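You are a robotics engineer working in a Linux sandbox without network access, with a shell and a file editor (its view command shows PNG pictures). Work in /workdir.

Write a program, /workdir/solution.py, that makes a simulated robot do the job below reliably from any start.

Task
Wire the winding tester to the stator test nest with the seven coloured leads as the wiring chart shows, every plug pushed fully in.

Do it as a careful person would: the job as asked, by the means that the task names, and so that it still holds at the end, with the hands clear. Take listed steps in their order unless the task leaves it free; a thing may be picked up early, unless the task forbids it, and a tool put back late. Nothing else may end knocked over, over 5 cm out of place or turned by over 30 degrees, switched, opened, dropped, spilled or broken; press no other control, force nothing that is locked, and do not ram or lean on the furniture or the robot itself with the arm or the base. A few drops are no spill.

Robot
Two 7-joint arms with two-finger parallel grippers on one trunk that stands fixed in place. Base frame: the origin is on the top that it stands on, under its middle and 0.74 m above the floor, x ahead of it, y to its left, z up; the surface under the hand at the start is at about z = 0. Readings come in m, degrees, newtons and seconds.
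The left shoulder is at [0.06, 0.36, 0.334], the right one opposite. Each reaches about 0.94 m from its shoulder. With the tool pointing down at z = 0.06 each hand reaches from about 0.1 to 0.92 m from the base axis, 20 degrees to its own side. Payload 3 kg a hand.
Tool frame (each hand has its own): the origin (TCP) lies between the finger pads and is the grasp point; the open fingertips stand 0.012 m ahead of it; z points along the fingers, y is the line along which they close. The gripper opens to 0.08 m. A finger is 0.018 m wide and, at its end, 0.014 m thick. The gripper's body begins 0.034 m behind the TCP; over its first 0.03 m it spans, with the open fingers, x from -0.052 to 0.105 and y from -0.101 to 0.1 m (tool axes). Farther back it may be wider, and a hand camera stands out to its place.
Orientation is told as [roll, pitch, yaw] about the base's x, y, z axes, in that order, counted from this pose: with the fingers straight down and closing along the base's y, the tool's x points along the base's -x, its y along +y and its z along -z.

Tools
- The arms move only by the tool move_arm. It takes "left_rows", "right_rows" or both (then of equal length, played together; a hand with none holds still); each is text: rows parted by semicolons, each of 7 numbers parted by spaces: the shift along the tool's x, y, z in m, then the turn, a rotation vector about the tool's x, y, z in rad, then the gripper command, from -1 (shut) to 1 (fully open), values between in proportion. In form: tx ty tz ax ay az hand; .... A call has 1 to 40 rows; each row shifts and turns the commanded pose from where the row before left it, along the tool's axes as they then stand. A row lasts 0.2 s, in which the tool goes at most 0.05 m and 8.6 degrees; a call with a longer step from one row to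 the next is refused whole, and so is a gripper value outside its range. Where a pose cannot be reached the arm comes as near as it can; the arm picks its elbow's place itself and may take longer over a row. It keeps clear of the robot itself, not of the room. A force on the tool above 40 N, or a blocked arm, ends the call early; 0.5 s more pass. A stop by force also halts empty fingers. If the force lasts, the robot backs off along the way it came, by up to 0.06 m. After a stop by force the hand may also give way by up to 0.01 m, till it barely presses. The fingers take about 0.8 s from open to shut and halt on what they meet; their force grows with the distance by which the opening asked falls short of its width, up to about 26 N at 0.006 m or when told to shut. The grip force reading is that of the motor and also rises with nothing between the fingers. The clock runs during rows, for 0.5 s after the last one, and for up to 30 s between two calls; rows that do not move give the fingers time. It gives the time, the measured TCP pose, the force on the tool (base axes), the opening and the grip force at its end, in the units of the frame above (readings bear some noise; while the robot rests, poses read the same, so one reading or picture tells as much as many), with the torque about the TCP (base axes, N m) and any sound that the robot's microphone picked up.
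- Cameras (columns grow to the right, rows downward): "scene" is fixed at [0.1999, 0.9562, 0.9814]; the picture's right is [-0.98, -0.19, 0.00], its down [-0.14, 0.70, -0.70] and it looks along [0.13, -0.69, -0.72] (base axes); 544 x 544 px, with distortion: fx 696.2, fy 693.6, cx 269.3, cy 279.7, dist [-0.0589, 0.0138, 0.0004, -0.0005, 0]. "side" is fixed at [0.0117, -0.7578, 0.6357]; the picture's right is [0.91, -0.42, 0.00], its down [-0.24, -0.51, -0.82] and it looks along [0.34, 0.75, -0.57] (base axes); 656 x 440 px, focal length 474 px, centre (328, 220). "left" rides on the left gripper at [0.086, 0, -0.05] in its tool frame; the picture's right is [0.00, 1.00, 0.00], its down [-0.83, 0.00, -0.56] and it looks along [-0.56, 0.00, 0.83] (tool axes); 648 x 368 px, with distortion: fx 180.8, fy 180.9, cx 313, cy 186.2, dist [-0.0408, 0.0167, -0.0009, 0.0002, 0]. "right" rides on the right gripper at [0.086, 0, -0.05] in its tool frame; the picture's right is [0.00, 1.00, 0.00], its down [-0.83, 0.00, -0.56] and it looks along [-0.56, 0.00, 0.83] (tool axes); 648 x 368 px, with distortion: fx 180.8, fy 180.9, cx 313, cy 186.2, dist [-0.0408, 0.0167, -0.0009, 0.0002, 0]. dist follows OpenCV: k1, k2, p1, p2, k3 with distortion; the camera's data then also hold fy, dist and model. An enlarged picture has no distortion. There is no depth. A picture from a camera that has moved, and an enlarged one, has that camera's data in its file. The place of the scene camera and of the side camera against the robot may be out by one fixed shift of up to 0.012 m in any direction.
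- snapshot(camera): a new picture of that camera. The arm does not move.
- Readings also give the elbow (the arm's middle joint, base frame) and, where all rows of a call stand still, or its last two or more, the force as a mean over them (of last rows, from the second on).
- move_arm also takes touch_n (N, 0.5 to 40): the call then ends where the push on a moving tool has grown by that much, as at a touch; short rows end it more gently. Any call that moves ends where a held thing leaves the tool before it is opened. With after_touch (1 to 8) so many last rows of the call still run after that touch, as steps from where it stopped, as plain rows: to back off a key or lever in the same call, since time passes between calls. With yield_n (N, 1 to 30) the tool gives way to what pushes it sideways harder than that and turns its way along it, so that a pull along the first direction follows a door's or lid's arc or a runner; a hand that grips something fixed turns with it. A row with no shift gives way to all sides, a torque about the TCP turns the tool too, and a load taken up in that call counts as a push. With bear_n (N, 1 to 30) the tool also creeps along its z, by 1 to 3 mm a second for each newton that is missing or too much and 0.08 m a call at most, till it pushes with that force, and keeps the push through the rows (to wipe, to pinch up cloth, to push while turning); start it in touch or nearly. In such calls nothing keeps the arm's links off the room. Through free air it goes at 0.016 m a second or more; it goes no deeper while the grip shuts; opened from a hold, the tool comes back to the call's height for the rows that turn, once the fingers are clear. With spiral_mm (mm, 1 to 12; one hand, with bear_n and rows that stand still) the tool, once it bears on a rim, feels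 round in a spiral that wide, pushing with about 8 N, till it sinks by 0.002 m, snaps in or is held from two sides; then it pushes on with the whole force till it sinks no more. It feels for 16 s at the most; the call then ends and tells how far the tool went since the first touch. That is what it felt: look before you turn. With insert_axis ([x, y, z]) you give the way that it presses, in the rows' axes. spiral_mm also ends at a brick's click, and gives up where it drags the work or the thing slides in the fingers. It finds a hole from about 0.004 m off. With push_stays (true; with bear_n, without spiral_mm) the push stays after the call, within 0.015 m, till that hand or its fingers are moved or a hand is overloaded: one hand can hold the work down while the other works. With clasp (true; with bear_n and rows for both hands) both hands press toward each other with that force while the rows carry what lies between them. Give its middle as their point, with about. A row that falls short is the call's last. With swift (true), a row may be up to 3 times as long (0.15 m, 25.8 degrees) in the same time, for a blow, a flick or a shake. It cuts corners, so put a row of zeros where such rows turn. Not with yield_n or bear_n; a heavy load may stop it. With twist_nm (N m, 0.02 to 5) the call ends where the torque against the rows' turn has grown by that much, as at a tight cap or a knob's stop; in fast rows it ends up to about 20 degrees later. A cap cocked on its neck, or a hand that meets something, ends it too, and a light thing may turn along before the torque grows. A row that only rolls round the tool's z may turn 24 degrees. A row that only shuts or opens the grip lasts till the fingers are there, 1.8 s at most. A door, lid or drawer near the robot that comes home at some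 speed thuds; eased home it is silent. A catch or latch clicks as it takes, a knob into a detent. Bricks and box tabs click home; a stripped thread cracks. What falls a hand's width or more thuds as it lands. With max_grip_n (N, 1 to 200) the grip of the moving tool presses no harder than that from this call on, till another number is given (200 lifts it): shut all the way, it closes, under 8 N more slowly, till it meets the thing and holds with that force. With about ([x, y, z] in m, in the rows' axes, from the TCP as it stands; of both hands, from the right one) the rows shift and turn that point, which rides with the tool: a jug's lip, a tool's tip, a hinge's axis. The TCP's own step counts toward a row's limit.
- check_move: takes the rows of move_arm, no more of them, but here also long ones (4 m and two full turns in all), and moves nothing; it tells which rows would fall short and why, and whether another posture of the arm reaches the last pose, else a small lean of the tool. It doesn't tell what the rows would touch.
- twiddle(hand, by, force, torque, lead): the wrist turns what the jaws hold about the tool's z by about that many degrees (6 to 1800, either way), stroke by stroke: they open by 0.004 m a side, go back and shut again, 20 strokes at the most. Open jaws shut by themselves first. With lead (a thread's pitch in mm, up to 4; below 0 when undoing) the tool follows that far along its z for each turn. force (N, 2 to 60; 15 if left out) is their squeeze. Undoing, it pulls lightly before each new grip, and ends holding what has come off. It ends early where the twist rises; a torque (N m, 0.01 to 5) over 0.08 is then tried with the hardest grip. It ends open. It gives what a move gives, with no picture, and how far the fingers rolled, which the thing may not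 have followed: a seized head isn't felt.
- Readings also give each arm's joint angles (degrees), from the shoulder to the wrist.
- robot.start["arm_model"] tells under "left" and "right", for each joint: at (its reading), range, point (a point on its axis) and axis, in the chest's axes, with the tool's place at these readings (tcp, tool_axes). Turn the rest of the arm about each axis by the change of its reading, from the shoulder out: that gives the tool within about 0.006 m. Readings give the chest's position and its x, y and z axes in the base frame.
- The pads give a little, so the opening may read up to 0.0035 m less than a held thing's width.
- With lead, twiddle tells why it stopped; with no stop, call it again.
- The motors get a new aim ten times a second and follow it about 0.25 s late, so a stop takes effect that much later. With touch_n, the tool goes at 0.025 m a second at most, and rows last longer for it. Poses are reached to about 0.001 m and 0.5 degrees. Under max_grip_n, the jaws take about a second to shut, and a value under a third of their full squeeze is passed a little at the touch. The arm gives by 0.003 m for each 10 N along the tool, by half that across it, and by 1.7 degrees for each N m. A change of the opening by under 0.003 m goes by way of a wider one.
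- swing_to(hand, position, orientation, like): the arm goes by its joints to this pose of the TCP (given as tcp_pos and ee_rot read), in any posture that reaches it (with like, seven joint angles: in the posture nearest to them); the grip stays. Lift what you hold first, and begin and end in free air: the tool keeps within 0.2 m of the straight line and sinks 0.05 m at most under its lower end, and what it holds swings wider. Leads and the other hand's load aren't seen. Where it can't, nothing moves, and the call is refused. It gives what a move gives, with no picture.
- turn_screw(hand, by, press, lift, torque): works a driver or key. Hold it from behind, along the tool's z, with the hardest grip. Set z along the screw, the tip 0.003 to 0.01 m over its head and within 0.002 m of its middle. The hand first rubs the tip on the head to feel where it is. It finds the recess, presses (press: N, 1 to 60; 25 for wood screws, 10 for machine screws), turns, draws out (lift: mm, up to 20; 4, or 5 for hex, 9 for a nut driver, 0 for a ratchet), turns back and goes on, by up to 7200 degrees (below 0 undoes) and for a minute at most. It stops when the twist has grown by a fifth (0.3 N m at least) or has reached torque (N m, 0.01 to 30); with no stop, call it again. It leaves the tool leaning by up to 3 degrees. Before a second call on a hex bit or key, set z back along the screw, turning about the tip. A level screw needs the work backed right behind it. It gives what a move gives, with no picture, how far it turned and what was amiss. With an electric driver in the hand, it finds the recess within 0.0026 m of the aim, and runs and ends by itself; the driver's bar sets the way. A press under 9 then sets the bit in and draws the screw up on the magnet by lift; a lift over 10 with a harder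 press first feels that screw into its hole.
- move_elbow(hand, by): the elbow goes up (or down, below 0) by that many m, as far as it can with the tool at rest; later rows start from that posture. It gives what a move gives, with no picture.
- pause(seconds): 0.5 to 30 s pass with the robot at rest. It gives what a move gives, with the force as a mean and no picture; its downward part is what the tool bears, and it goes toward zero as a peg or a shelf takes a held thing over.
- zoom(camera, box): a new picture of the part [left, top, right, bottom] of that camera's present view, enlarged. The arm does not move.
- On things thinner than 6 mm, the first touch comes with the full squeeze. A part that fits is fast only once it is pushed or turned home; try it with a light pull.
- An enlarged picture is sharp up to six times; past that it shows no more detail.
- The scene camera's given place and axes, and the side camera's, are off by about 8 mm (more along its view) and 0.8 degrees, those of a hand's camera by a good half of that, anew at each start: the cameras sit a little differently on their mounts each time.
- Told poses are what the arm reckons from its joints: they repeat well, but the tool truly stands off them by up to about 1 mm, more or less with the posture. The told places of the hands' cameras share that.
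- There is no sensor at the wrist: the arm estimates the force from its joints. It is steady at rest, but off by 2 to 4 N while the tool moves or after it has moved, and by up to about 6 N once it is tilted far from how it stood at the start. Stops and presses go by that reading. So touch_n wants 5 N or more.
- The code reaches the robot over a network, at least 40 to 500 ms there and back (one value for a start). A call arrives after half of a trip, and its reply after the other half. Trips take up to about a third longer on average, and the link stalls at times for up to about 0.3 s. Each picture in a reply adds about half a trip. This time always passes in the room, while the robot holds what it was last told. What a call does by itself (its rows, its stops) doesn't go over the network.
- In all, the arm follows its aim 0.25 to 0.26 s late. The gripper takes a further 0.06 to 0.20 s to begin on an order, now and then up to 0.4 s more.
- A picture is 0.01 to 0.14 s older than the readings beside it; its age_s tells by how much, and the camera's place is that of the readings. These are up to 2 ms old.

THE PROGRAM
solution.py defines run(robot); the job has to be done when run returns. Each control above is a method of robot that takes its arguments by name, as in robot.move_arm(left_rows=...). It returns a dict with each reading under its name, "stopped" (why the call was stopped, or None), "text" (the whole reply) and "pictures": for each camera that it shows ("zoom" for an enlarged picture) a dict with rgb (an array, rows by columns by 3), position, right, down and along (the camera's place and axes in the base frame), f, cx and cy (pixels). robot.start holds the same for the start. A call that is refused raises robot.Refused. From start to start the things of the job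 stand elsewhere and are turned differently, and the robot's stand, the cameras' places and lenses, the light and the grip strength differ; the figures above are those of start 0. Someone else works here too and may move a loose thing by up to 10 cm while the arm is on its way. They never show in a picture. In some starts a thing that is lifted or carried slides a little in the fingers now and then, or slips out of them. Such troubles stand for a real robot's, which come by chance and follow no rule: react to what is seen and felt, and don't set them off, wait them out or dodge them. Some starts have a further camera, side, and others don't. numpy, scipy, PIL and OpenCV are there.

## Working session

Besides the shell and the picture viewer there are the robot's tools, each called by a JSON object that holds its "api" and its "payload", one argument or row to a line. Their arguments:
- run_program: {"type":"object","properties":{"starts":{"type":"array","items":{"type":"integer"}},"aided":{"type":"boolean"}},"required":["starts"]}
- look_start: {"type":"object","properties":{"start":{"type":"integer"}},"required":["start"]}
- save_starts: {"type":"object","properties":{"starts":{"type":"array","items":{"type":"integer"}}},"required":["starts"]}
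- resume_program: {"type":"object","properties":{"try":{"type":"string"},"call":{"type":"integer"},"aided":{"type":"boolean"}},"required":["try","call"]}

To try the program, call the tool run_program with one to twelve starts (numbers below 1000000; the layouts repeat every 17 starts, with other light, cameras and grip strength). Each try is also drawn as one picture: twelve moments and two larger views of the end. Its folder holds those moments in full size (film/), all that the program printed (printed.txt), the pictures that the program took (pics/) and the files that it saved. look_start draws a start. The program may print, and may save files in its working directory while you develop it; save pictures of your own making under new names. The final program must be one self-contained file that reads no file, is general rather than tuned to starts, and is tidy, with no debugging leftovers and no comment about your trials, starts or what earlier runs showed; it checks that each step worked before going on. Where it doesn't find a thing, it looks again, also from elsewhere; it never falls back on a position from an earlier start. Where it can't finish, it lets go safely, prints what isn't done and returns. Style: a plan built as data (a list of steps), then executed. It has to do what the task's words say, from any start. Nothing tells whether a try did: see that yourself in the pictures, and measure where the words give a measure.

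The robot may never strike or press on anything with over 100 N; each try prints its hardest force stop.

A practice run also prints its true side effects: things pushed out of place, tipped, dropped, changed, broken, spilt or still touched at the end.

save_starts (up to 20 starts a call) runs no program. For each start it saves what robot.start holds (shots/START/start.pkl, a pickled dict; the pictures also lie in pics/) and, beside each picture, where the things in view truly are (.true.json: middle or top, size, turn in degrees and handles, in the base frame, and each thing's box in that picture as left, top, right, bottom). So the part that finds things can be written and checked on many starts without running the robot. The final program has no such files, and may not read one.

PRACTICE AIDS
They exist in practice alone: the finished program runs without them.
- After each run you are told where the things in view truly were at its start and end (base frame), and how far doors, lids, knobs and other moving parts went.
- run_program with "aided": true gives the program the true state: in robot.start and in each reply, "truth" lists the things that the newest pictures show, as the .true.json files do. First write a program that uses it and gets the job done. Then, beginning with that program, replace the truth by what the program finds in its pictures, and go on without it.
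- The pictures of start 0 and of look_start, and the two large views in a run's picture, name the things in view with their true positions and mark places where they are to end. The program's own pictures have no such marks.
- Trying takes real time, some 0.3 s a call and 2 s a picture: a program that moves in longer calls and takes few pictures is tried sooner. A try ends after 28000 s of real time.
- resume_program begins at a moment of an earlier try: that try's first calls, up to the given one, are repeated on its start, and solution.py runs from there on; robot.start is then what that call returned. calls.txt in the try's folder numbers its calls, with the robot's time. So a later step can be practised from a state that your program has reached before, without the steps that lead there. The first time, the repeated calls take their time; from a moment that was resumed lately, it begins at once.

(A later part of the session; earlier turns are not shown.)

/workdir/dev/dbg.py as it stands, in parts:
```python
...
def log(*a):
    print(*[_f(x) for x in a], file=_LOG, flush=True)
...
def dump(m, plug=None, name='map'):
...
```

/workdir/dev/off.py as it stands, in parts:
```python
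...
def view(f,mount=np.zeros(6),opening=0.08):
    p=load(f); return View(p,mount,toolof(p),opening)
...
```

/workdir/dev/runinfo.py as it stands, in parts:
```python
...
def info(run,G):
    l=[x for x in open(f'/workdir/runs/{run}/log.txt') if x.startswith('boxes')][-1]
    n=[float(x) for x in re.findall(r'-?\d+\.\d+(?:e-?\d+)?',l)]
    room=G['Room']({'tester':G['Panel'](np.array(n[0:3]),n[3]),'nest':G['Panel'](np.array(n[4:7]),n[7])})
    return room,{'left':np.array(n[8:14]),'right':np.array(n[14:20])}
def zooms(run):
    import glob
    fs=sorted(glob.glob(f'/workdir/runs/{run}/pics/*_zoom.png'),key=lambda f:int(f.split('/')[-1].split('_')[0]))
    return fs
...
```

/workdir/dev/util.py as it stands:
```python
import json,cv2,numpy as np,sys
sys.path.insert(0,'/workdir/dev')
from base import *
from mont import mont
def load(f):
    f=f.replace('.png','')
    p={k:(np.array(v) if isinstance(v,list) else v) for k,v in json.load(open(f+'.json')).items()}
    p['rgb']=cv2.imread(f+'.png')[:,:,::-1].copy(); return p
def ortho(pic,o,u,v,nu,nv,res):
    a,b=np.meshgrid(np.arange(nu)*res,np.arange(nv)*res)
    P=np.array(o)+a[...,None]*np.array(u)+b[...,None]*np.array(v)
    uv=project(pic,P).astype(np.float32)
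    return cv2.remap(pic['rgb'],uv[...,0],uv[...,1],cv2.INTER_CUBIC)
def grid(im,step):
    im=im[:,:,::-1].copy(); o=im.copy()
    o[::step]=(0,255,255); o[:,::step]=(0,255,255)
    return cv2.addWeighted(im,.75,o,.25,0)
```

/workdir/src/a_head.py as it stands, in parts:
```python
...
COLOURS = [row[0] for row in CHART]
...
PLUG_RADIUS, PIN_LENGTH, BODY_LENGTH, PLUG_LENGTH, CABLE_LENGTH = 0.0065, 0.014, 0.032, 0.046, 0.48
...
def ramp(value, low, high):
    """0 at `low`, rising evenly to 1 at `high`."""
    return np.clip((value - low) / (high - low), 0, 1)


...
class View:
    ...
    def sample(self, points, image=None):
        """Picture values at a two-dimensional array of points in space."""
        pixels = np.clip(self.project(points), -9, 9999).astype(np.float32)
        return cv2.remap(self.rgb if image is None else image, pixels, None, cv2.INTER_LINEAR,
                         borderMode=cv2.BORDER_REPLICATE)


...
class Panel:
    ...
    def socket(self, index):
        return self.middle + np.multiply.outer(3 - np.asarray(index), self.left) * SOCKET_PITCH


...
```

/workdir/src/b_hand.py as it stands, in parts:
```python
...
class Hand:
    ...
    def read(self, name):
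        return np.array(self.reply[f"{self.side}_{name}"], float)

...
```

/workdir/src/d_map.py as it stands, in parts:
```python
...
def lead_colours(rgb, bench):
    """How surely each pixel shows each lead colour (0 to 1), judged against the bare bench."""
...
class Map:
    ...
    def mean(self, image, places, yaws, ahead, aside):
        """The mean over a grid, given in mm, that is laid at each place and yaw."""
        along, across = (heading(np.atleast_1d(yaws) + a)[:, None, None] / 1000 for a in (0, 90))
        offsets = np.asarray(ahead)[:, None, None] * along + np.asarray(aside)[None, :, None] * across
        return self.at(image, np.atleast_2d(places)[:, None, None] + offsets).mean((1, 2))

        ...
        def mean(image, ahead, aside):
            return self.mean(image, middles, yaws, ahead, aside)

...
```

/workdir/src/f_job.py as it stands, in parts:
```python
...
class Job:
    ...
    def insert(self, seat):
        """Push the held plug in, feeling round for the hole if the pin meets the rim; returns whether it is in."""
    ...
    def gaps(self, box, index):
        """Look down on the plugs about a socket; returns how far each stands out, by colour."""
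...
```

View /workdir/pics/m.png

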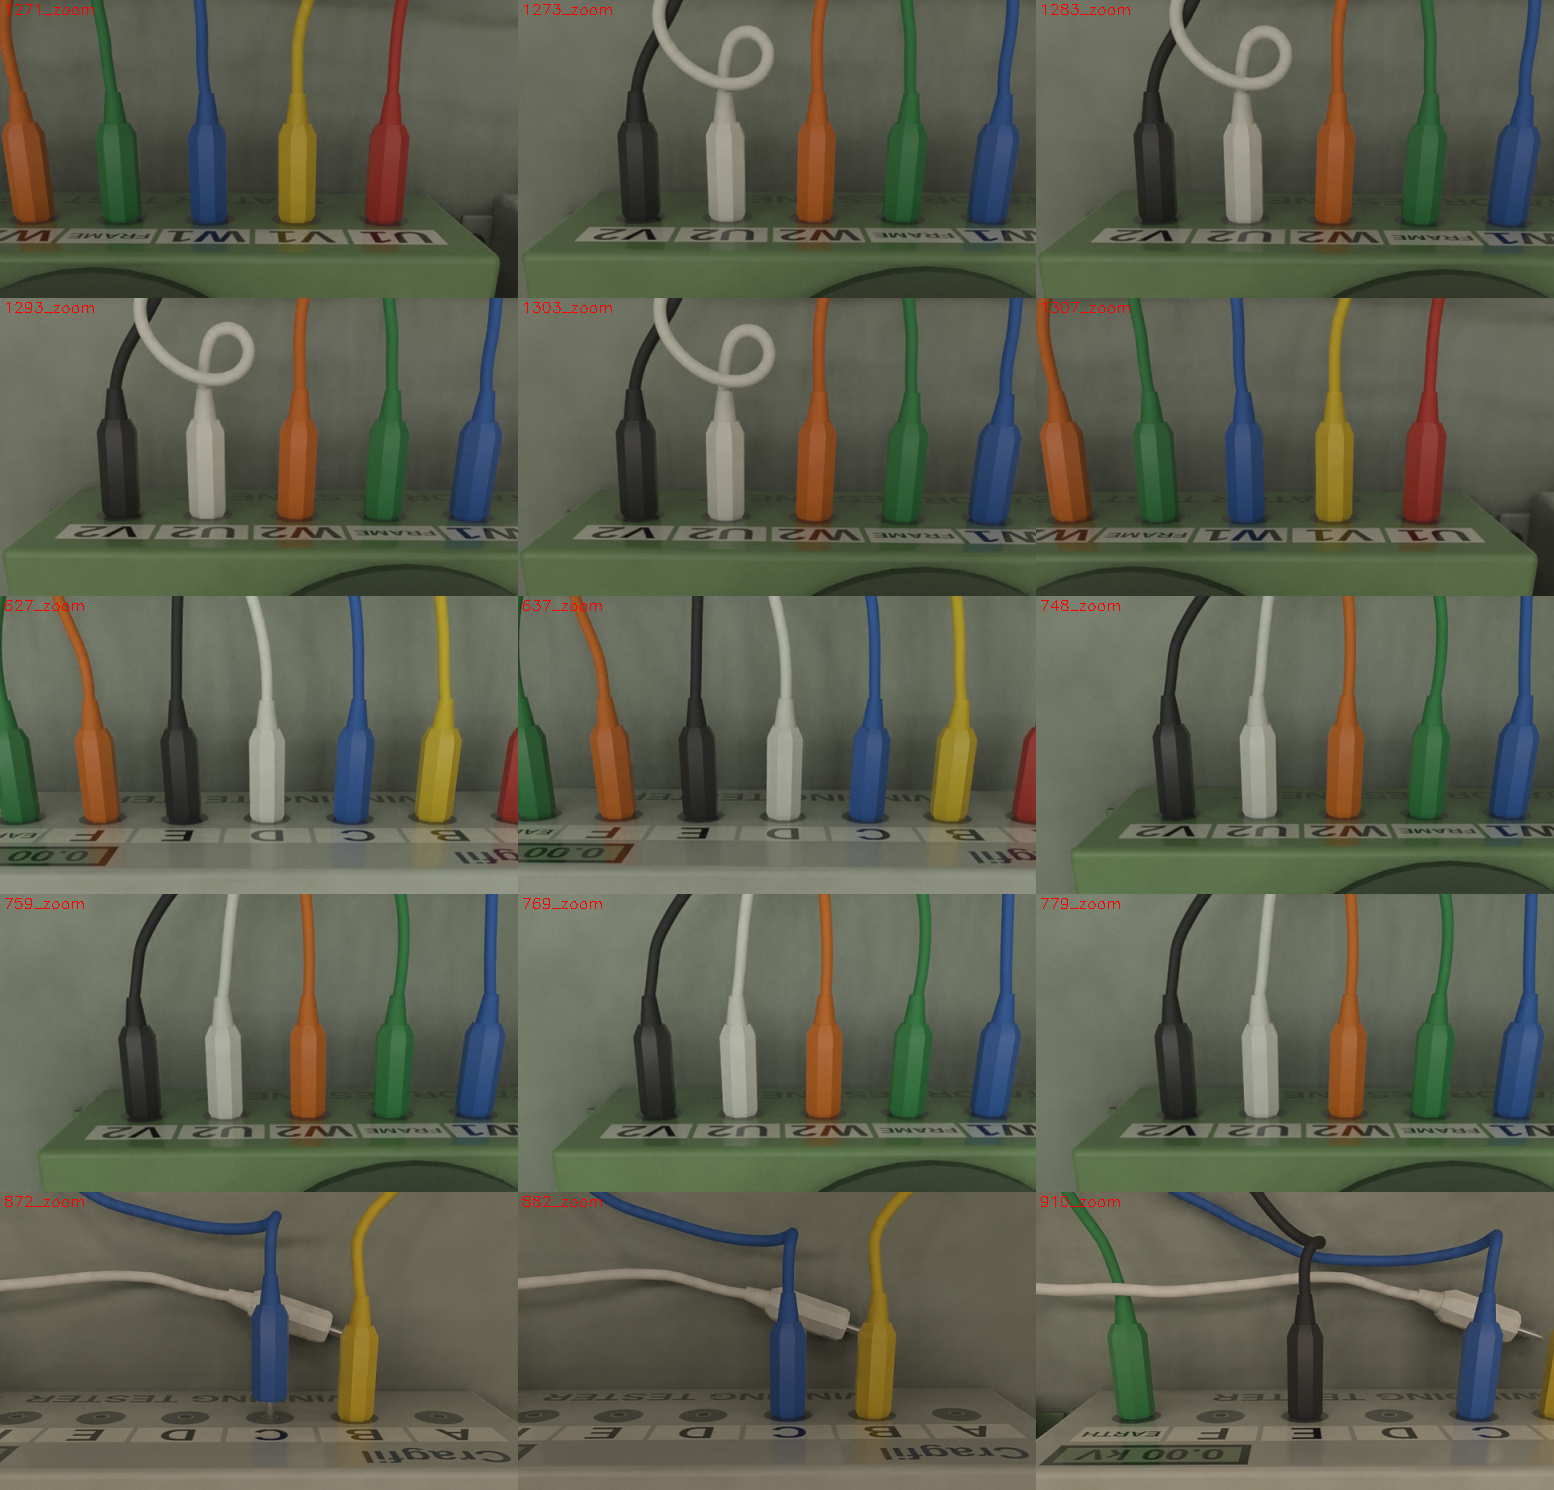

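```bash
cd /workdir; cat dev/runinfo.py; cat /tmp/patch.py; grep -h '^boxes' runs/019_start56/log.txt | cut -c1-400; ls runs | wc -l; df -h . | tail -1
```

```text
import re,ast,numpy as np
def info(run,G):
    l=[x for x in open(f'/workdir/runs/{run}/log.txt') if x.startswith('boxes')][-1]
    n=[float(x) for x in re.findall(r'-?\d+\.\d+(?:e-?\d+)?',l)]
    room=G['Room']({'tester':G['Panel'](np.array(n[0:3]),n[3]),'nest':G['Panel'](np.array(n[4:7]),n[7])})
    return room,{'left':np.array(n[8:14]),'right':np.array(n[14:20])}
def zooms(run):
    import glob
    fs=sorted(glob.glob(f'/workdir/runs/{run}/pics/*_zoom.png'),key=lambda f:int(f.split('/')[-1].split('_')[0]))
    return fs
def side_of(f,G):
    import json
    return json.load(open(f[:-4]+'.json'))
import re
def sub(path, old, new):
    s = open(path).read()
    assert s.count(old) == 1, (path, s.count(old), old)
    open(path, 'w').write(s.replace(old, new))
def method(path, name, new):
    s = open(path).read()
    m = re.search(r'    def %s\(.*?(?=\n    def |\n    # ---|\n\n\n)' % name, s, re.S)
    assert m, name
    tail = '\n' if m.group(0).endswith('\n') else ''
    open(path, 'w').write(s[:m.start()] + new.strip('\n') + tail + s[m.end():])
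J, H, M, R = '/workdir/src/f_job.py', '/workdir/src/b_hand.py', '/workdir/src/d_map.py', '/workdir/src/c_room.py'
boxes {'tester': 'Panel([0.4487, -0.061, 0.0451] y0.04)', 'nest': 'Panel([0.4489, -0.3409, 0.0451] y0.16)'} {'left': [-0.002, 0.0025, -0.0048, -0.0016, -0.001, 0.0132], 'right': [0.0006, 0.0032, 0.0096, 0.0022, 0.0057, -0.0003]} 0.0003
70
/dev/vda        252G  4.4G   77G   6% /
```

```bash
cd /workdir; cat dev/sheds.py | head -30; cat runs/019_start56/pics/1273_zoom.json; grep -m3 gaps runs/019_start56/looks.txt
```

```text
import sys,ast; sys.path.insert(0,'/workdir/dev')
from off import *
import runinfo
def sheds(runs):
    out=[]
    for run in runs:
        fs=runinfo.zooms(run); ls=[ast.literal_eval(l) for l in open(f'/workdir/runs/{run}/looks.txt')]
        rs=[]; col=None; cur=0
        for l in open(f'/workdir/runs/{run}/log.txt'):
            if l.startswith('=='): col=l.split()[2 if 'spread' in l else 1]
            if l.startswith('shift'): cur=float(l.split(')')[-1].split()[0])
            if l.startswith('hover'): cur=0
            if l.startswith('shed'): rs.append((cur,col,l.split()[1],int(l.split()[2])))
        for (f,l),r in zip([(f,l) for f,l in zip(fs,ls) if l[0]=='shed'],rs): out.append((run,f,l,*r))
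    return out
def sheet(items,cols=7,w=216,name='m'):
    ims=[]
    for f,t in items:
        im=cv2.resize(cv2.imread(f),(w,w*372//648),interpolation=cv2.INTER_AREA); im=np.clip(im*1.25,0,255).astype(np.uint8)
        cv2.putText(im,t,(2,im.shape[0]-5),0,0.42,(0,0,255),1); ims.append(im)
    while len(ims)%cols: ims.append(ims[0]*0)
    cv2.imwrite(f'/workdir/pics/{name}.png',np.vstack([np.hstack(ims[i:i+cols]) for i in range(0,len(ims),cols)]))
RUNS=['018_start%d'%s for s in (22,30,27,17,19,20,21,24,25,26)]
if __name__=='__main__':
    S=sheds(RUNS); print(len(S), sum(s[5]=='0.03' for s in S), sum(s[6]!=0 for s in S))
    sheet([(s[1],'%d %s %.2f %s %d'%(i,s[4],s[3],s[5],s[6])) for i,s in enumerate(S) if s[6]!=0])
    sheet([(s[1],'%d %s %.2f %s %d'%(i,s[4],s[3],s[5],s[6])) for i,s in enumerate(S) if s[6]==0],8,190,'m2')
{"position": [0.3853, -0.3884, 0.2576], "right": [-0.0029, 1.0, 0.002], "down": [0.9259, 0.002, 0.3776], "along": [0.3776, 0.0029, -0.9259], "f": 712.9, "cx": 328.0, "cy": 354.5, "age_s": 0.138}['gaps', 'right', [0.4591, -0.3413, 0.19], -0.1, 11.8, 0.0, 0.0188, [0.4189, -0.341, 0.0451]]
['gaps', 'right', [0.4596, -0.373, 0.19], 0.3, 12.1, -0.3, 0.019, [0.419, -0.373, 0.0451]]
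['gaps', 'right', [0.4589, -0.125, 0.1902], -0.1, 12.0, -0.3, 0.019, [0.4187, -0.125, 0.0451]]
```

```bash
cd /workdir; cat dev/off.py; cat > dev/gapsev.py <<'EOF'
import sys,ast,re,json,glob,os,pickle; sys.path.insert(0,'/workdir/dev')
from off import *
import runinfo
def cases(runs):
    out=[]
    for run in runs:
        try: room,mounts=runinfo.info(run,G)
        except Exception as e: continue
        fs=runinfo.zooms(run); ls=[ast.literal_eval(l) for l in open(f'/workdir/runs/{run}/looks.txt')]
        gs=[(l.split()[1],ast.literal_eval(l.split(None,2)[2])) for l in open(f'/workdir/runs/{run}/log.txt') if l.startswith('gaps')]
        fl=[(f,l) for f,l in zip(fs,ls) if l[0]=='gaps']
        assert len(fl)==len(gs),(run,len(fl),len(gs))
        for (f,l),(box,g) in zip(fl,gs):
            pic=json.load(open(f[:-4]+'.json')); pic['rgb']=cv2.imread(f)[:,:,::-1].copy()
            v=G['View'](pic,mounts[l[1]],G['Pose'](l[2],l[3],l[4],l[5]),l[6])
            yield run,f,v,room,box,g
RUNS=sorted(os.path.basename(r) for r in glob.glob('/workdir/runs/01[89]_*')+glob.glob('/workdir/runs/02*_*') if os.path.exists(r+'/looks.txt'))
EOF
```

```text
import sys,glob,time,json,pickle; sys.path.insert(0,'/workdir/dev')
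from util import load,mont
for _f in sorted(glob.glob('/workdir/src/*.py')): exec(compile(open(_f).read(),_f,'exec'))
np.set_printoptions(precision=4,suppress=True,linewidth=200)
def toolof(p):
    cam=np.array([p['right'],p['down'],p['along']]).T
    M=np.array([[0,1,0],[-0.8266,0,-0.5629],[-0.5629,0,0.8266]]).T
    R=cam@M.T; r,pi,y=Rotation.from_matrix(R@TOOL_DOWN).as_euler('xyz',degrees=True)
    return Pose(p['position']-R@[0.086,0,-0.05],y,pi,r)
def view(f,mount=np.zeros(6),opening=0.08):
    p=load(f); return View(p,mount,toolof(p),opening)
BGR={'red':(0,0,255),'yellow':(0,255,255),'blue':(255,80,0),'white':(255,255,255),'black':(255,0,255),'orange':(0,140,255),'green':(0,255,0)}
def draw(m,plugs,traces=(),classes=False,k=1):
    im=np.clip(m.rgb[:,:,::-1]*1.3,0,255).astype(np.uint8).copy()
    if classes:
        im=np.full_like(im,60)*m.seen[...,None].astype(np.uint8)
        for c,s in m.shares.items(): im=(im*(1-s[...,None])+s[...,None]*np.array(BGR[c])).astype(np.uint8)
    if k!=1: im=cv2.resize(im,None,fx=k,fy=k)
    px=lambda p: tuple(int(round(x)) for x in (((p[:2]-m.low)/m.step+.5)*k-.5)[::-1])
    for t in traces:
        for p in t: cv2.circle(im,px(p),1,(255,255,0),-1)
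    for p in plugs:
        l=heading(p.yaw+90)*0.009
        cv2.polylines(im,[np.array([px(p.face+l),px(p.point(0.014)),px(p.face-l),px(p.point(-0.032)-l),px(p.point(-0.032)+l)])],True,BGR[p.colour],1)
    return im[::-1,::-1].copy()
```

```bash
cd /workdir; cat > dev/gapsev.py <<'EOF'
import sys,ast,re,json,glob,os,pickle; sys.path.insert(0,'/workdir/dev')
from off import *
import runinfo
G=globals()
def cases(runs):
    for run in runs:
        try: room,mounts=runinfo.info(run,G)
        except Exception as e: continue
        fs=runinfo.zooms(run); ls=[ast.literal_eval(l) for l in open(f'/workdir/runs/{run}/looks.txt')]
        gs=[(l.split()[1],ast.literal_eval(l.split(None,2)[2])) for l in open(f'/workdir/runs/{run}/log.txt') if l.startswith('gaps')]
        fl=[(f,l) for f,l in zip(fs,ls) if l[0]=='gaps']
        for (f,l),(box,g) in zip(fl,gs):
            yield run,f,view(f,mounts[l[1]],l[6]),room,box,g
RUNS=sorted(os.path.basename(r) for r in glob.glob('/workdir/runs/01[89]_*')+glob.glob('/workdir/runs/02*_*') if os.path.exists(r+'/looks.txt'))
def gap2(view, panel, socket, colour):
    step = 0.0002
    backs = np.arange(0.018, 0.056, step)

    def strip(*asides):
        asides = np.outer([-0.001, 0.001], asides).reshape(-1, 1)
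        return view.sample(socket - backs[:, None, None] * panel.inward + asides * panel.left)

    rims, bench = strip(3.5, 3.9, 4.3, 4.7, 5.1), np.median(strip(12, 14, 16, 18, 20)[backs > 0.025], axis=(0, 1))
    body = rims[backs < 0.028]
    if lead_colours(body, bench)[colour].mean() < 0.35:
        return None
    unlike = np.linalg.norm(np.log((rims + 6) / (np.median(body, axis=0) + 6)), axis=-1)
    rear = backs[np.cumsum(0.5 - ramp(unlike, 0.15, 0.4).mean(1)).argmax()]
    edge = np.linalg.norm(ndimage.gaussian_filter1d(rims, 1.5, axis=0, order=1), axis=-1).mean(1) * (abs(backs - rear) < W)
    weight = np.maximum(edge - 0.6 * edge.max(), 0) + 1e-9
    return weight @ backs / weight.sum() - BODY_LENGTH - 0.002, rear-0.034
W=0.0025
if __name__=='__main__':
    rows=[]
    for run,f,v,room,box,g in cases(RUNS):
        for c,old in g.items():
            n=gap2(v,room.panels[box],room.socket(c,box),c)
            rows.append((run,f,box,c,old,n and round(n[0]*1000,1),n and round(n[1]*1000,1)))
    pickle.dump(rows,open('/tmp/gaps.pkl','wb'))
    print(len(rows))
    for r in rows:
        if (r[4] is None)!=(r[5] is None) or r[4] is not None and abs(r[4]-r[5])>0.6: print(r[0],r[1].split('/')[-1],*r[2:])
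    for c in COLOURS:
        a=np.array([r[4:] for r in rows if r[3]==c and r[4] is not None and r[5] is not None and abs(r[5])<1.5 and abs(r[4])<1.5])
        print(c,len(a),a.mean(0),a.std(0))
EOF
python3 dev/gapsev.py
```

```text
1346
018_start22 504_zoom.png nest green 2.5 -7.9 -8.0
018_start22 514_zoom.png nest green 0.9 -9.4 -9.4
018_start22 642_zoom.png nest green 0.9 -7.8 -9.4
018_start22 776_zoom.png nest blue 6.5 2.7 4.6
018_start22 776_zoom.png nest green 15.4 -9.6 -9.6
018_start22 786_zoom.png nest green 15.4 -9.4 -9.4
018_start22 795_zoom.png nest green 0.1 -9.7 -9.6
018_start22 892_zoom.png nest green 10.0 -9.6 -9.6
018_start22 902_zoom.png nest green 0.9 -9.1 -9.4
018_start22 1039_zoom.png nest black -2.2 -5.2 -5.2
018_start22 1084_zoom.png tester black 8.8 -2.2 -3.8
018_start22 1212_zoom.png nest red 0.4 -1.1 -3.0
018_start22 1212_zoom.png nest yellow -0.2 4.2 4.2
018_start22 1221_zoom.png nest yellow 14.3 -5.9 -5.2
018_start22 1221_zoom.png nest green 0.6 -9.4 -9.6
018_start22 1231_zoom.png nest red 0.8 -0.1 0.4
018_start22 1231_zoom.png nest yellow -3.2 -4.1 -3.6
018_start22 1231_zoom.png nest green -0.5 -9.4 -9.6
018_start22 1242_zoom.png nest yellow 14.0 -2.8 -1.2
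018_start22 1242_zoom.png nest green 0.9 -9.5 -9.6
018_start22 1252_zoom.png nest yellow -3.2 -4.4 -3.8
018_start22 1252_zoom.png nest blue -2.5 -1.9 -2.2
018_start22 1252_zoom.png nest green 0.1 -9.5 -9.6
018_start22 1262_zoom.png nest yellow 10.7 -3.2 -2.0
018_start22 1262_zoom.png nest green 0.2 -9.5 -9.6
018_start22 1272_zoom.png nest yellow -3.3 -4.5 -4.4
018_start22 1272_zoom.png nest green -0.5 -9.4 -9.8
018_start22 1282_zoom.png nest yellow 12.4 -4.2 -3.2
018_start22 1282_zoom.png nest blue -2.6 -2.0 -1.4
018_start22 1282_zoom.png nest green -0.4 -9.6 -9.8
018_start25 283_zoom.png nest yellow 4.2 4.9 6.0
018_start26 358_zoom.png nest orange 7.6 -1.5 -1.6
019_start15 627_zoom.png tester black 10.1 -1.5 -2.6
019_start15 703_zoom.png nest orange 1.0 -1.7 -1.4
019_start15 724_zoom.png nest white 1.3 -0.7 0.2
019_start15 724_zoom.png nest orange 2.5 -1.4 -1.0
019_start15 748_zoom.png nest green 9.7 0.1 -0.0
019_start15 759_zoom.png nest orange 3.2 -1.6 -1.2
019_start15 759_zoom.png nest green 10.9 -1.3 -0.6
019_start15 769_zoom.png nest white 3.3 0.3 2.6
019_start15 769_zoom.png nest orange 1.1 -1.0 -1.0
019_start43 630_zoom.png tester black 8.0 -0.7 -2.0
019_start56 1137_zoom.png nest green 0.7 -6.2 -5.2
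019_start56 1273_zoom.png nest white 12.5 0.6 0.4
019_start56 1283_zoom.png nest white 9.0 0.4 0.4
019_start56 1293_zoom.png nest white 7.2 0.5 0.4
019_start56 1303_zoom.png nest white 2.8 0.4 0.4
019_start56 1309_zoom.png nest white 15.4 0.3 0.2
019_start56 1319_zoom.png nest white 2.1 0.4 0.4
019_start56 1329_zoom.png nest white 10.3 0.5 0.4
019_start56 1339_zoom.png nest white 15.4 -0.5 0.4
019_start56 1345_zoom.png nest white 1.8 0.3 0.2
019_start56 1355_zoom.png nest white 9.4 0.3 0.2
red 99 [ 0.0495 -0.0051 -0.398 ] [0.377  0.3833 0.4408]
yellow 202 [ 0.048   0.0158 -0.5614] [0.3845 0.3939 0.5435]
blue 247 [ 0.1028  0.0854 -0.3239] [0.3564 0.3552 0.3992]
white 117 [ 0.0017 -0.0291 -0.0239] [0.3751 0.3571 0.3958]
black 180 [ 0.1633  0.1667 -0.5378] [0.3383 0.3288 0.5238]
orange 233 [ 0.0923  0.0455 -0.5442] [0.3555 0.3594 0.4623]
green 164 [ 0.211   0.1835 -0.1878] [0.3239 0.3136 0.42  ]
```

```bash
cd /workdir; cat > /tmp/g2.py <<'EOF'
import sys; sys.path.insert(0,'/workdir/dev')
from gapsev import *
want={('018_start26','358','orange'),('019_start15','703','orange'),('019_start15','724','orange'),('019_start15','627','black'),('019_start15','759','green'),('019_start15','769','white'),('019_start43','630','black'),('019_start56','1137','green'),('018_start25','283','yellow'),('019_start56','1273','white')}
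ims=[]
for run,f,v,room,box,g in cases(sorted({w[0] for w in want})):
    for c in g:
        if (run,f.split('/')[-1].split('_')[0],c) in want:
            p=room.panels[box]; b=np.arange(-0.004,0.06,0.0001); a=np.arange(-0.011,0.011,0.0001)
            im=v.sample(room.socket(c,box)-b[:,None,None]*p.inward+a[None,:,None]*p.left)
            im=np.clip(im[:,:,::-1]*1.4,0,255).astype(np.uint8).copy()
            for y in (0.002,0.034): cv2.line(im,(0,int((y+.004)*1e4)),(30,int((y+.004)*1e4)),(0,0,255),1)
            for x in (-51,-35,35,51): cv2.line(im,(110+x,200),(110+x,215),(0,0,255),1)
            ims.append(im)
cv2.imwrite('/workdir/pics/m.png',cv2.resize(np.hstack(ims),None,fx=.7,fy=.7,interpolation=cv2.INTER_AREA))
EOF
python3 /tmp/g2.py
```

```text
(no output)
```

View /workdir/pics/m.png

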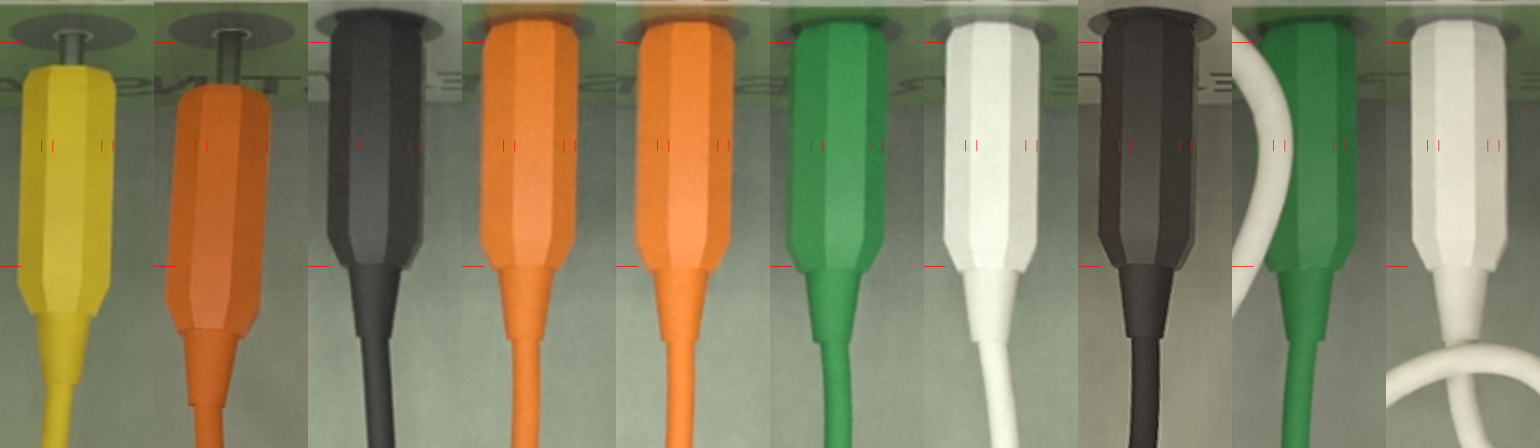

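```bash
cd /workdir; python3 - <<'EOF'
import re
s=open('dev/gapsev.py').read()
a=s.index('def gap2'); b=s.index('W=0.0025')
new='''def gap2(view, panel, socket, colour):
    step = 0.0002
    backs, asides = np.arange(0.018, 0.056, step), step * np.arange(-100, 101)
    patch = view.sample(socket - backs[:, None, None] * panel.inward + asides[:, None] * panel.left)

    def slope(image, width):
        return np.linalg.norm(ndimage.gaussian_filter1d(image, width, axis=0, order=1), axis=-1)

    body, half = backs < 0.028, int(PLUG_RADIUS / step)
    sides = slope(np.log(patch[body].mean(0) + 6), 2.5)
    middle = np.argmax(np.minimum(np.roll(sides, half), np.roll(sides, -half)) * (abs(asides) < 0.002))
    rims = patch[:, middle + np.r_[-25:-17, 18:26]]
    if lead_colours(rims[body], np.median(patch[backs > 0.025][:, abs(asides) > 0.012], axis=(0, 1)))[colour].mean() < 0.35:
        return None
    unlike = np.linalg.norm(np.log((rims + 6) / (np.median(rims[body], axis=0) + 6)), axis=-1)
    rear = backs[np.cumsum(0.65 - ramp(unlike, 0.15, 0.4).mean(1)).argmax()]
    edge = slope(rims, 1.5).mean(1) * (abs(backs - rear) < W)
    weight = np.maximum(edge - 0.6 * edge.max(), 0) + 1e-9
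    return weight @ backs / weight.sum() - BODY_LENGTH - 0.002, rear-0.034
'''
s=s[:a]+new+s[b:]
s=s.replace("in cases(RUNS):","in cases([r for r in RUNS if r!='018_start22']):")
s+='''    print(sorted(r[5] for r in rows if r[5] is not None and abs(r[5])>0.9))
'''
open('dev/gapsev.py','w').write(s)
EOF
python3 dev/gapsev.py
```

```text
1263
018_start17 674_zoom.png tester black -0.2 -0.9 -1.2
018_start17 1019_zoom.png nest green 0.2 -0.6 -0.8
018_start17 1029_zoom.png nest green 0.1 -0.8 -0.8
018_start19 381_zoom.png nest orange 0.2 -0.7 -0.8
018_start19 489_zoom.png tester blue 0.4 -0.2 -0.2
018_start19 933_zoom.png nest orange -0.4 0.3 -0.0
018_start20 530_zoom.png nest green 0.3 1.1 2.4
018_start20 565_zoom.png nest black 0.2 -0.7 -0.8
018_start21 823_zoom.png nest green 0.1 5.2 4.4
018_start24 417_zoom.png tester black 5.1 6.6 6.4
018_start24 675_zoom.png nest green 0.5 3.7 3.4
018_start25 283_zoom.png nest yellow 4.2 6.8 6.2
018_start25 415_zoom.png tester blue -0.4 -1.1 -1.2
018_start25 595_zoom.png tester black -1.8 -0.0 -0.4
018_start26 358_zoom.png nest orange 7.6 9.3 11.0
018_start26 1037_zoom.png nest green 0.8 0.2 0.2
018_start27 416_zoom.png tester black 0.5 -0.2 -0.6
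018_start27 453_zoom.png nest black -0.1 -0.9 -1.0
018_start27 619_zoom.png tester yellow 5.4 6.7 6.8
018_start27 619_zoom.png tester blue -0.7 0.4 0.2
018_start27 630_zoom.png tester blue -0.3 0.6 0.2
018_start30 640_zoom.png tester blue 0.8 -0.2 -0.2
018_start30 681_zoom.png nest green -0.1 -0.8 -0.8
019_start15 339_zoom.png tester orange -1.1 -0.1 -0.4
019_start15 627_zoom.png tester black 10.1 0.3 -0.2
019_start15 637_zoom.png tester orange -0.8 0.0 -0.4
019_start15 714_zoom.png nest green 0.9 0.1 0.2
019_start15 724_zoom.png nest white 1.3 0.7 0.8
019_start15 724_zoom.png nest orange 2.5 0.7 0.6
019_start15 748_zoom.png nest white -0.6 0.6 0.6
019_start15 748_zoom.png nest green 9.7 0.8 0.6
019_start15 759_zoom.png nest white -0.3 0.7 0.8
019_start15 759_zoom.png nest orange 3.2 0.9 0.8
019_start15 759_zoom.png nest green 10.9 1.0 0.8
019_start15 769_zoom.png nest white 3.3 0.7 0.6
019_start18 622_zoom.png nest green 0.2 4.9 4.2
019_start23 364_zoom.png tester black 0.2 -0.7 -0.6
019_start23 442_zoom.png tester black -0.6 -1.3 -1.4
019_start23 476_zoom.png nest blue -0.4 0.2 -0.0
019_start23 712_zoom.png tester yellow -0.1 -1.0 -1.0
019_start23 712_zoom.png tester blue -0.7 -0.0 -0.2
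019_start29 281_zoom.png nest blue -0.1 -0.9 -1.0
019_start29 618_zoom.png nest green -0.1 5.0 5.4
019_start31 412_zoom.png tester blue 0.2 -0.4 -0.6
019_start31 616_zoom.png tester yellow 0.1 -0.9 -1.0
019_start31 640_zoom.png nest green 0.0 4.7 3.8
019_start31 652_zoom.png nest yellow -0.9 0.1 -0.4
019_start33 243_zoom.png tester blue 0.2 -0.6 -1.0
019_start33 313_zoom.png nest blue 0.3 -0.4 -0.6
019_start33 439_zoom.png tester black 0.3 -0.5 -0.8
019_start34 571_zoom.png nest green 0.1 -1.0 -0.0
019_start34 595_zoom.png tester yellow 0.1 -0.6 -0.8
019_start36 292_zoom.png nest orange 0.4 -0.5 -0.6
019_start36 341_zoom.png nest blue -0.3 0.5 0.4
019_start36 365_zoom.png tester blue 0.2 -0.5 -0.8
019_start36 466_zoom.png nest orange 0.4 -0.3 -0.6
019_start36 490_zoom.png tester black 0.2 -0.4 -0.8
019_start36 597_zoom.png nest yellow 0.2 -0.9 -0.8
019_start36 774_zoom.png nest black 0.0 -0.9 -1.8
019_start36 774_zoom.png nest green -0.1 -0.8 -1.2
019_start39 961_zoom.png nest black 5.8 8.3 8.4
019_start39 1256_zoom.png tester white -0.2 4.6 4.2
019_start43 556_zoom.png nest orange 0.2 -0.6 -0.6
019_start43 582_zoom.png tester black 0.3 -0.5 -0.6
019_start43 630_zoom.png tester black 8.0 0.3 -0.0
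019_start43 732_zoom.png nest green -0.1 -0.8 -0.8
019_start45 540_zoom.png tester green -0.0 -0.7 -0.8
019_start56 742_zoom.png nest green 0.4 -0.2 -0.4
019_start56 1137_zoom.png nest green 0.7 -3.4 -2.2
019_start56 1162_zoom.png tester white 4.9 6.2 6.6
019_start56 1172_zoom.png tester white -0.5 0.6 0.8
019_start56 1263_zoom.png tester white -0.4 0.5 0.4
019_start56 1273_zoom.png nest white 12.5 0.5 0.6
019_start56 1283_zoom.png nest white 9.0 0.4 0.4
019_start56 1293_zoom.png nest white 7.2 0.4 0.4
019_start56 1303_zoom.png nest white 2.8 0.4 0.4
019_start56 1309_zoom.png nest white 15.4 0.2 0.4
019_start56 1319_zoom.png nest white 2.1 0.3 0.4
019_start56 1329_zoom.png nest white 10.3 0.4 0.4
019_start56 1339_zoom.png nest white 15.4 0.5 0.4
019_start56 1345_zoom.png nest white 1.8 0.3 0.4
019_start56 1355_zoom.png nest white 9.4 0.3 0.4
019_start56 1366_zoom.png nest black 0.2 0.8 0.6
red 89 [ 0.082   0.0854 -0.0854] [0.3327 0.3255 0.3417]
yellow 192 [ 0.0448  0.0208 -0.1385] [0.3491 0.3801 0.3816]
blue 242 [ 0.1215  0.1074 -0.0017] [0.3454 0.3666 0.3699]
white 113 [0.0133 0.0469 0.1469] [0.3569 0.3313 0.359 ]
black 178 [ 0.1713  0.1388 -0.2315] [0.3243 0.4199 0.4682]
orange 232 [ 0.1022  0.0789 -0.1422] [0.3493 0.3566 0.3643]
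green 157 [0.2242 0.1688 0.1121] [0.3021 0.3697 0.4152]
[np.float64(-3.4), np.float64(-1.3), np.float64(-1.3), np.float64(-1.1), np.float64(-1.0), np.float64(-1.0), np.float64(-1.0), np.float64(-1.0), np.float64(-1.0), np.float64(1.0), np.float64(1.0), np.float64(1.0), np.float64(1.1), np.float64(1.1), np.float64(1.1), np.float64(1.2), np.float64(1.3), np.float64(1.4), np.float64(1.4), np.float64(1.7), np.float64(1.7), np.float64(1.8), np.float64(1.9), np.float64(2.6), np.float64(2.6), np.float64(2.6), np.float64(2.7), np.float64(3.0), np.float64(3.7), np.float64(3.9), np.float64(4.2), np.float64(4.3), np.float64(4.3), np.float64(4.6), np.float64(4.7), np.float64(4.9), np.float64(5.0), np.float64(5.0), np.float64(5.2), np.float64(5.8), np.float64(5.8), np.float64(6.2), np.float64(6.2), np.float64(6.3), np.float64(6.4), np.float64(6.5), np.float64(6.5), np.float64(6.6), np.float64(6.6), np.float64(6.7), np.float64(6.8), np.float64(6.8), np.float64(7.0), np.float64(7.3), np.float64(8.3), np.float64(9.3), np.float64(11.3)]
```

```bash
cd /workdir; sed -i "s/^want=.*/want={('018_start21','823','green'),('018_start24','675','green'),('019_start18','622','green'),('019_start29','618','green'),('019_start39','1256','white'),('019_start36','774','black'),('019_start36','597','yellow'),('019_start31','616','yellow'),('019_start29','281','blue'),('018_start19','381','orange')}/" /tmp/g2.py; python3 /tmp/g2.py
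```

```text
(no output)
```

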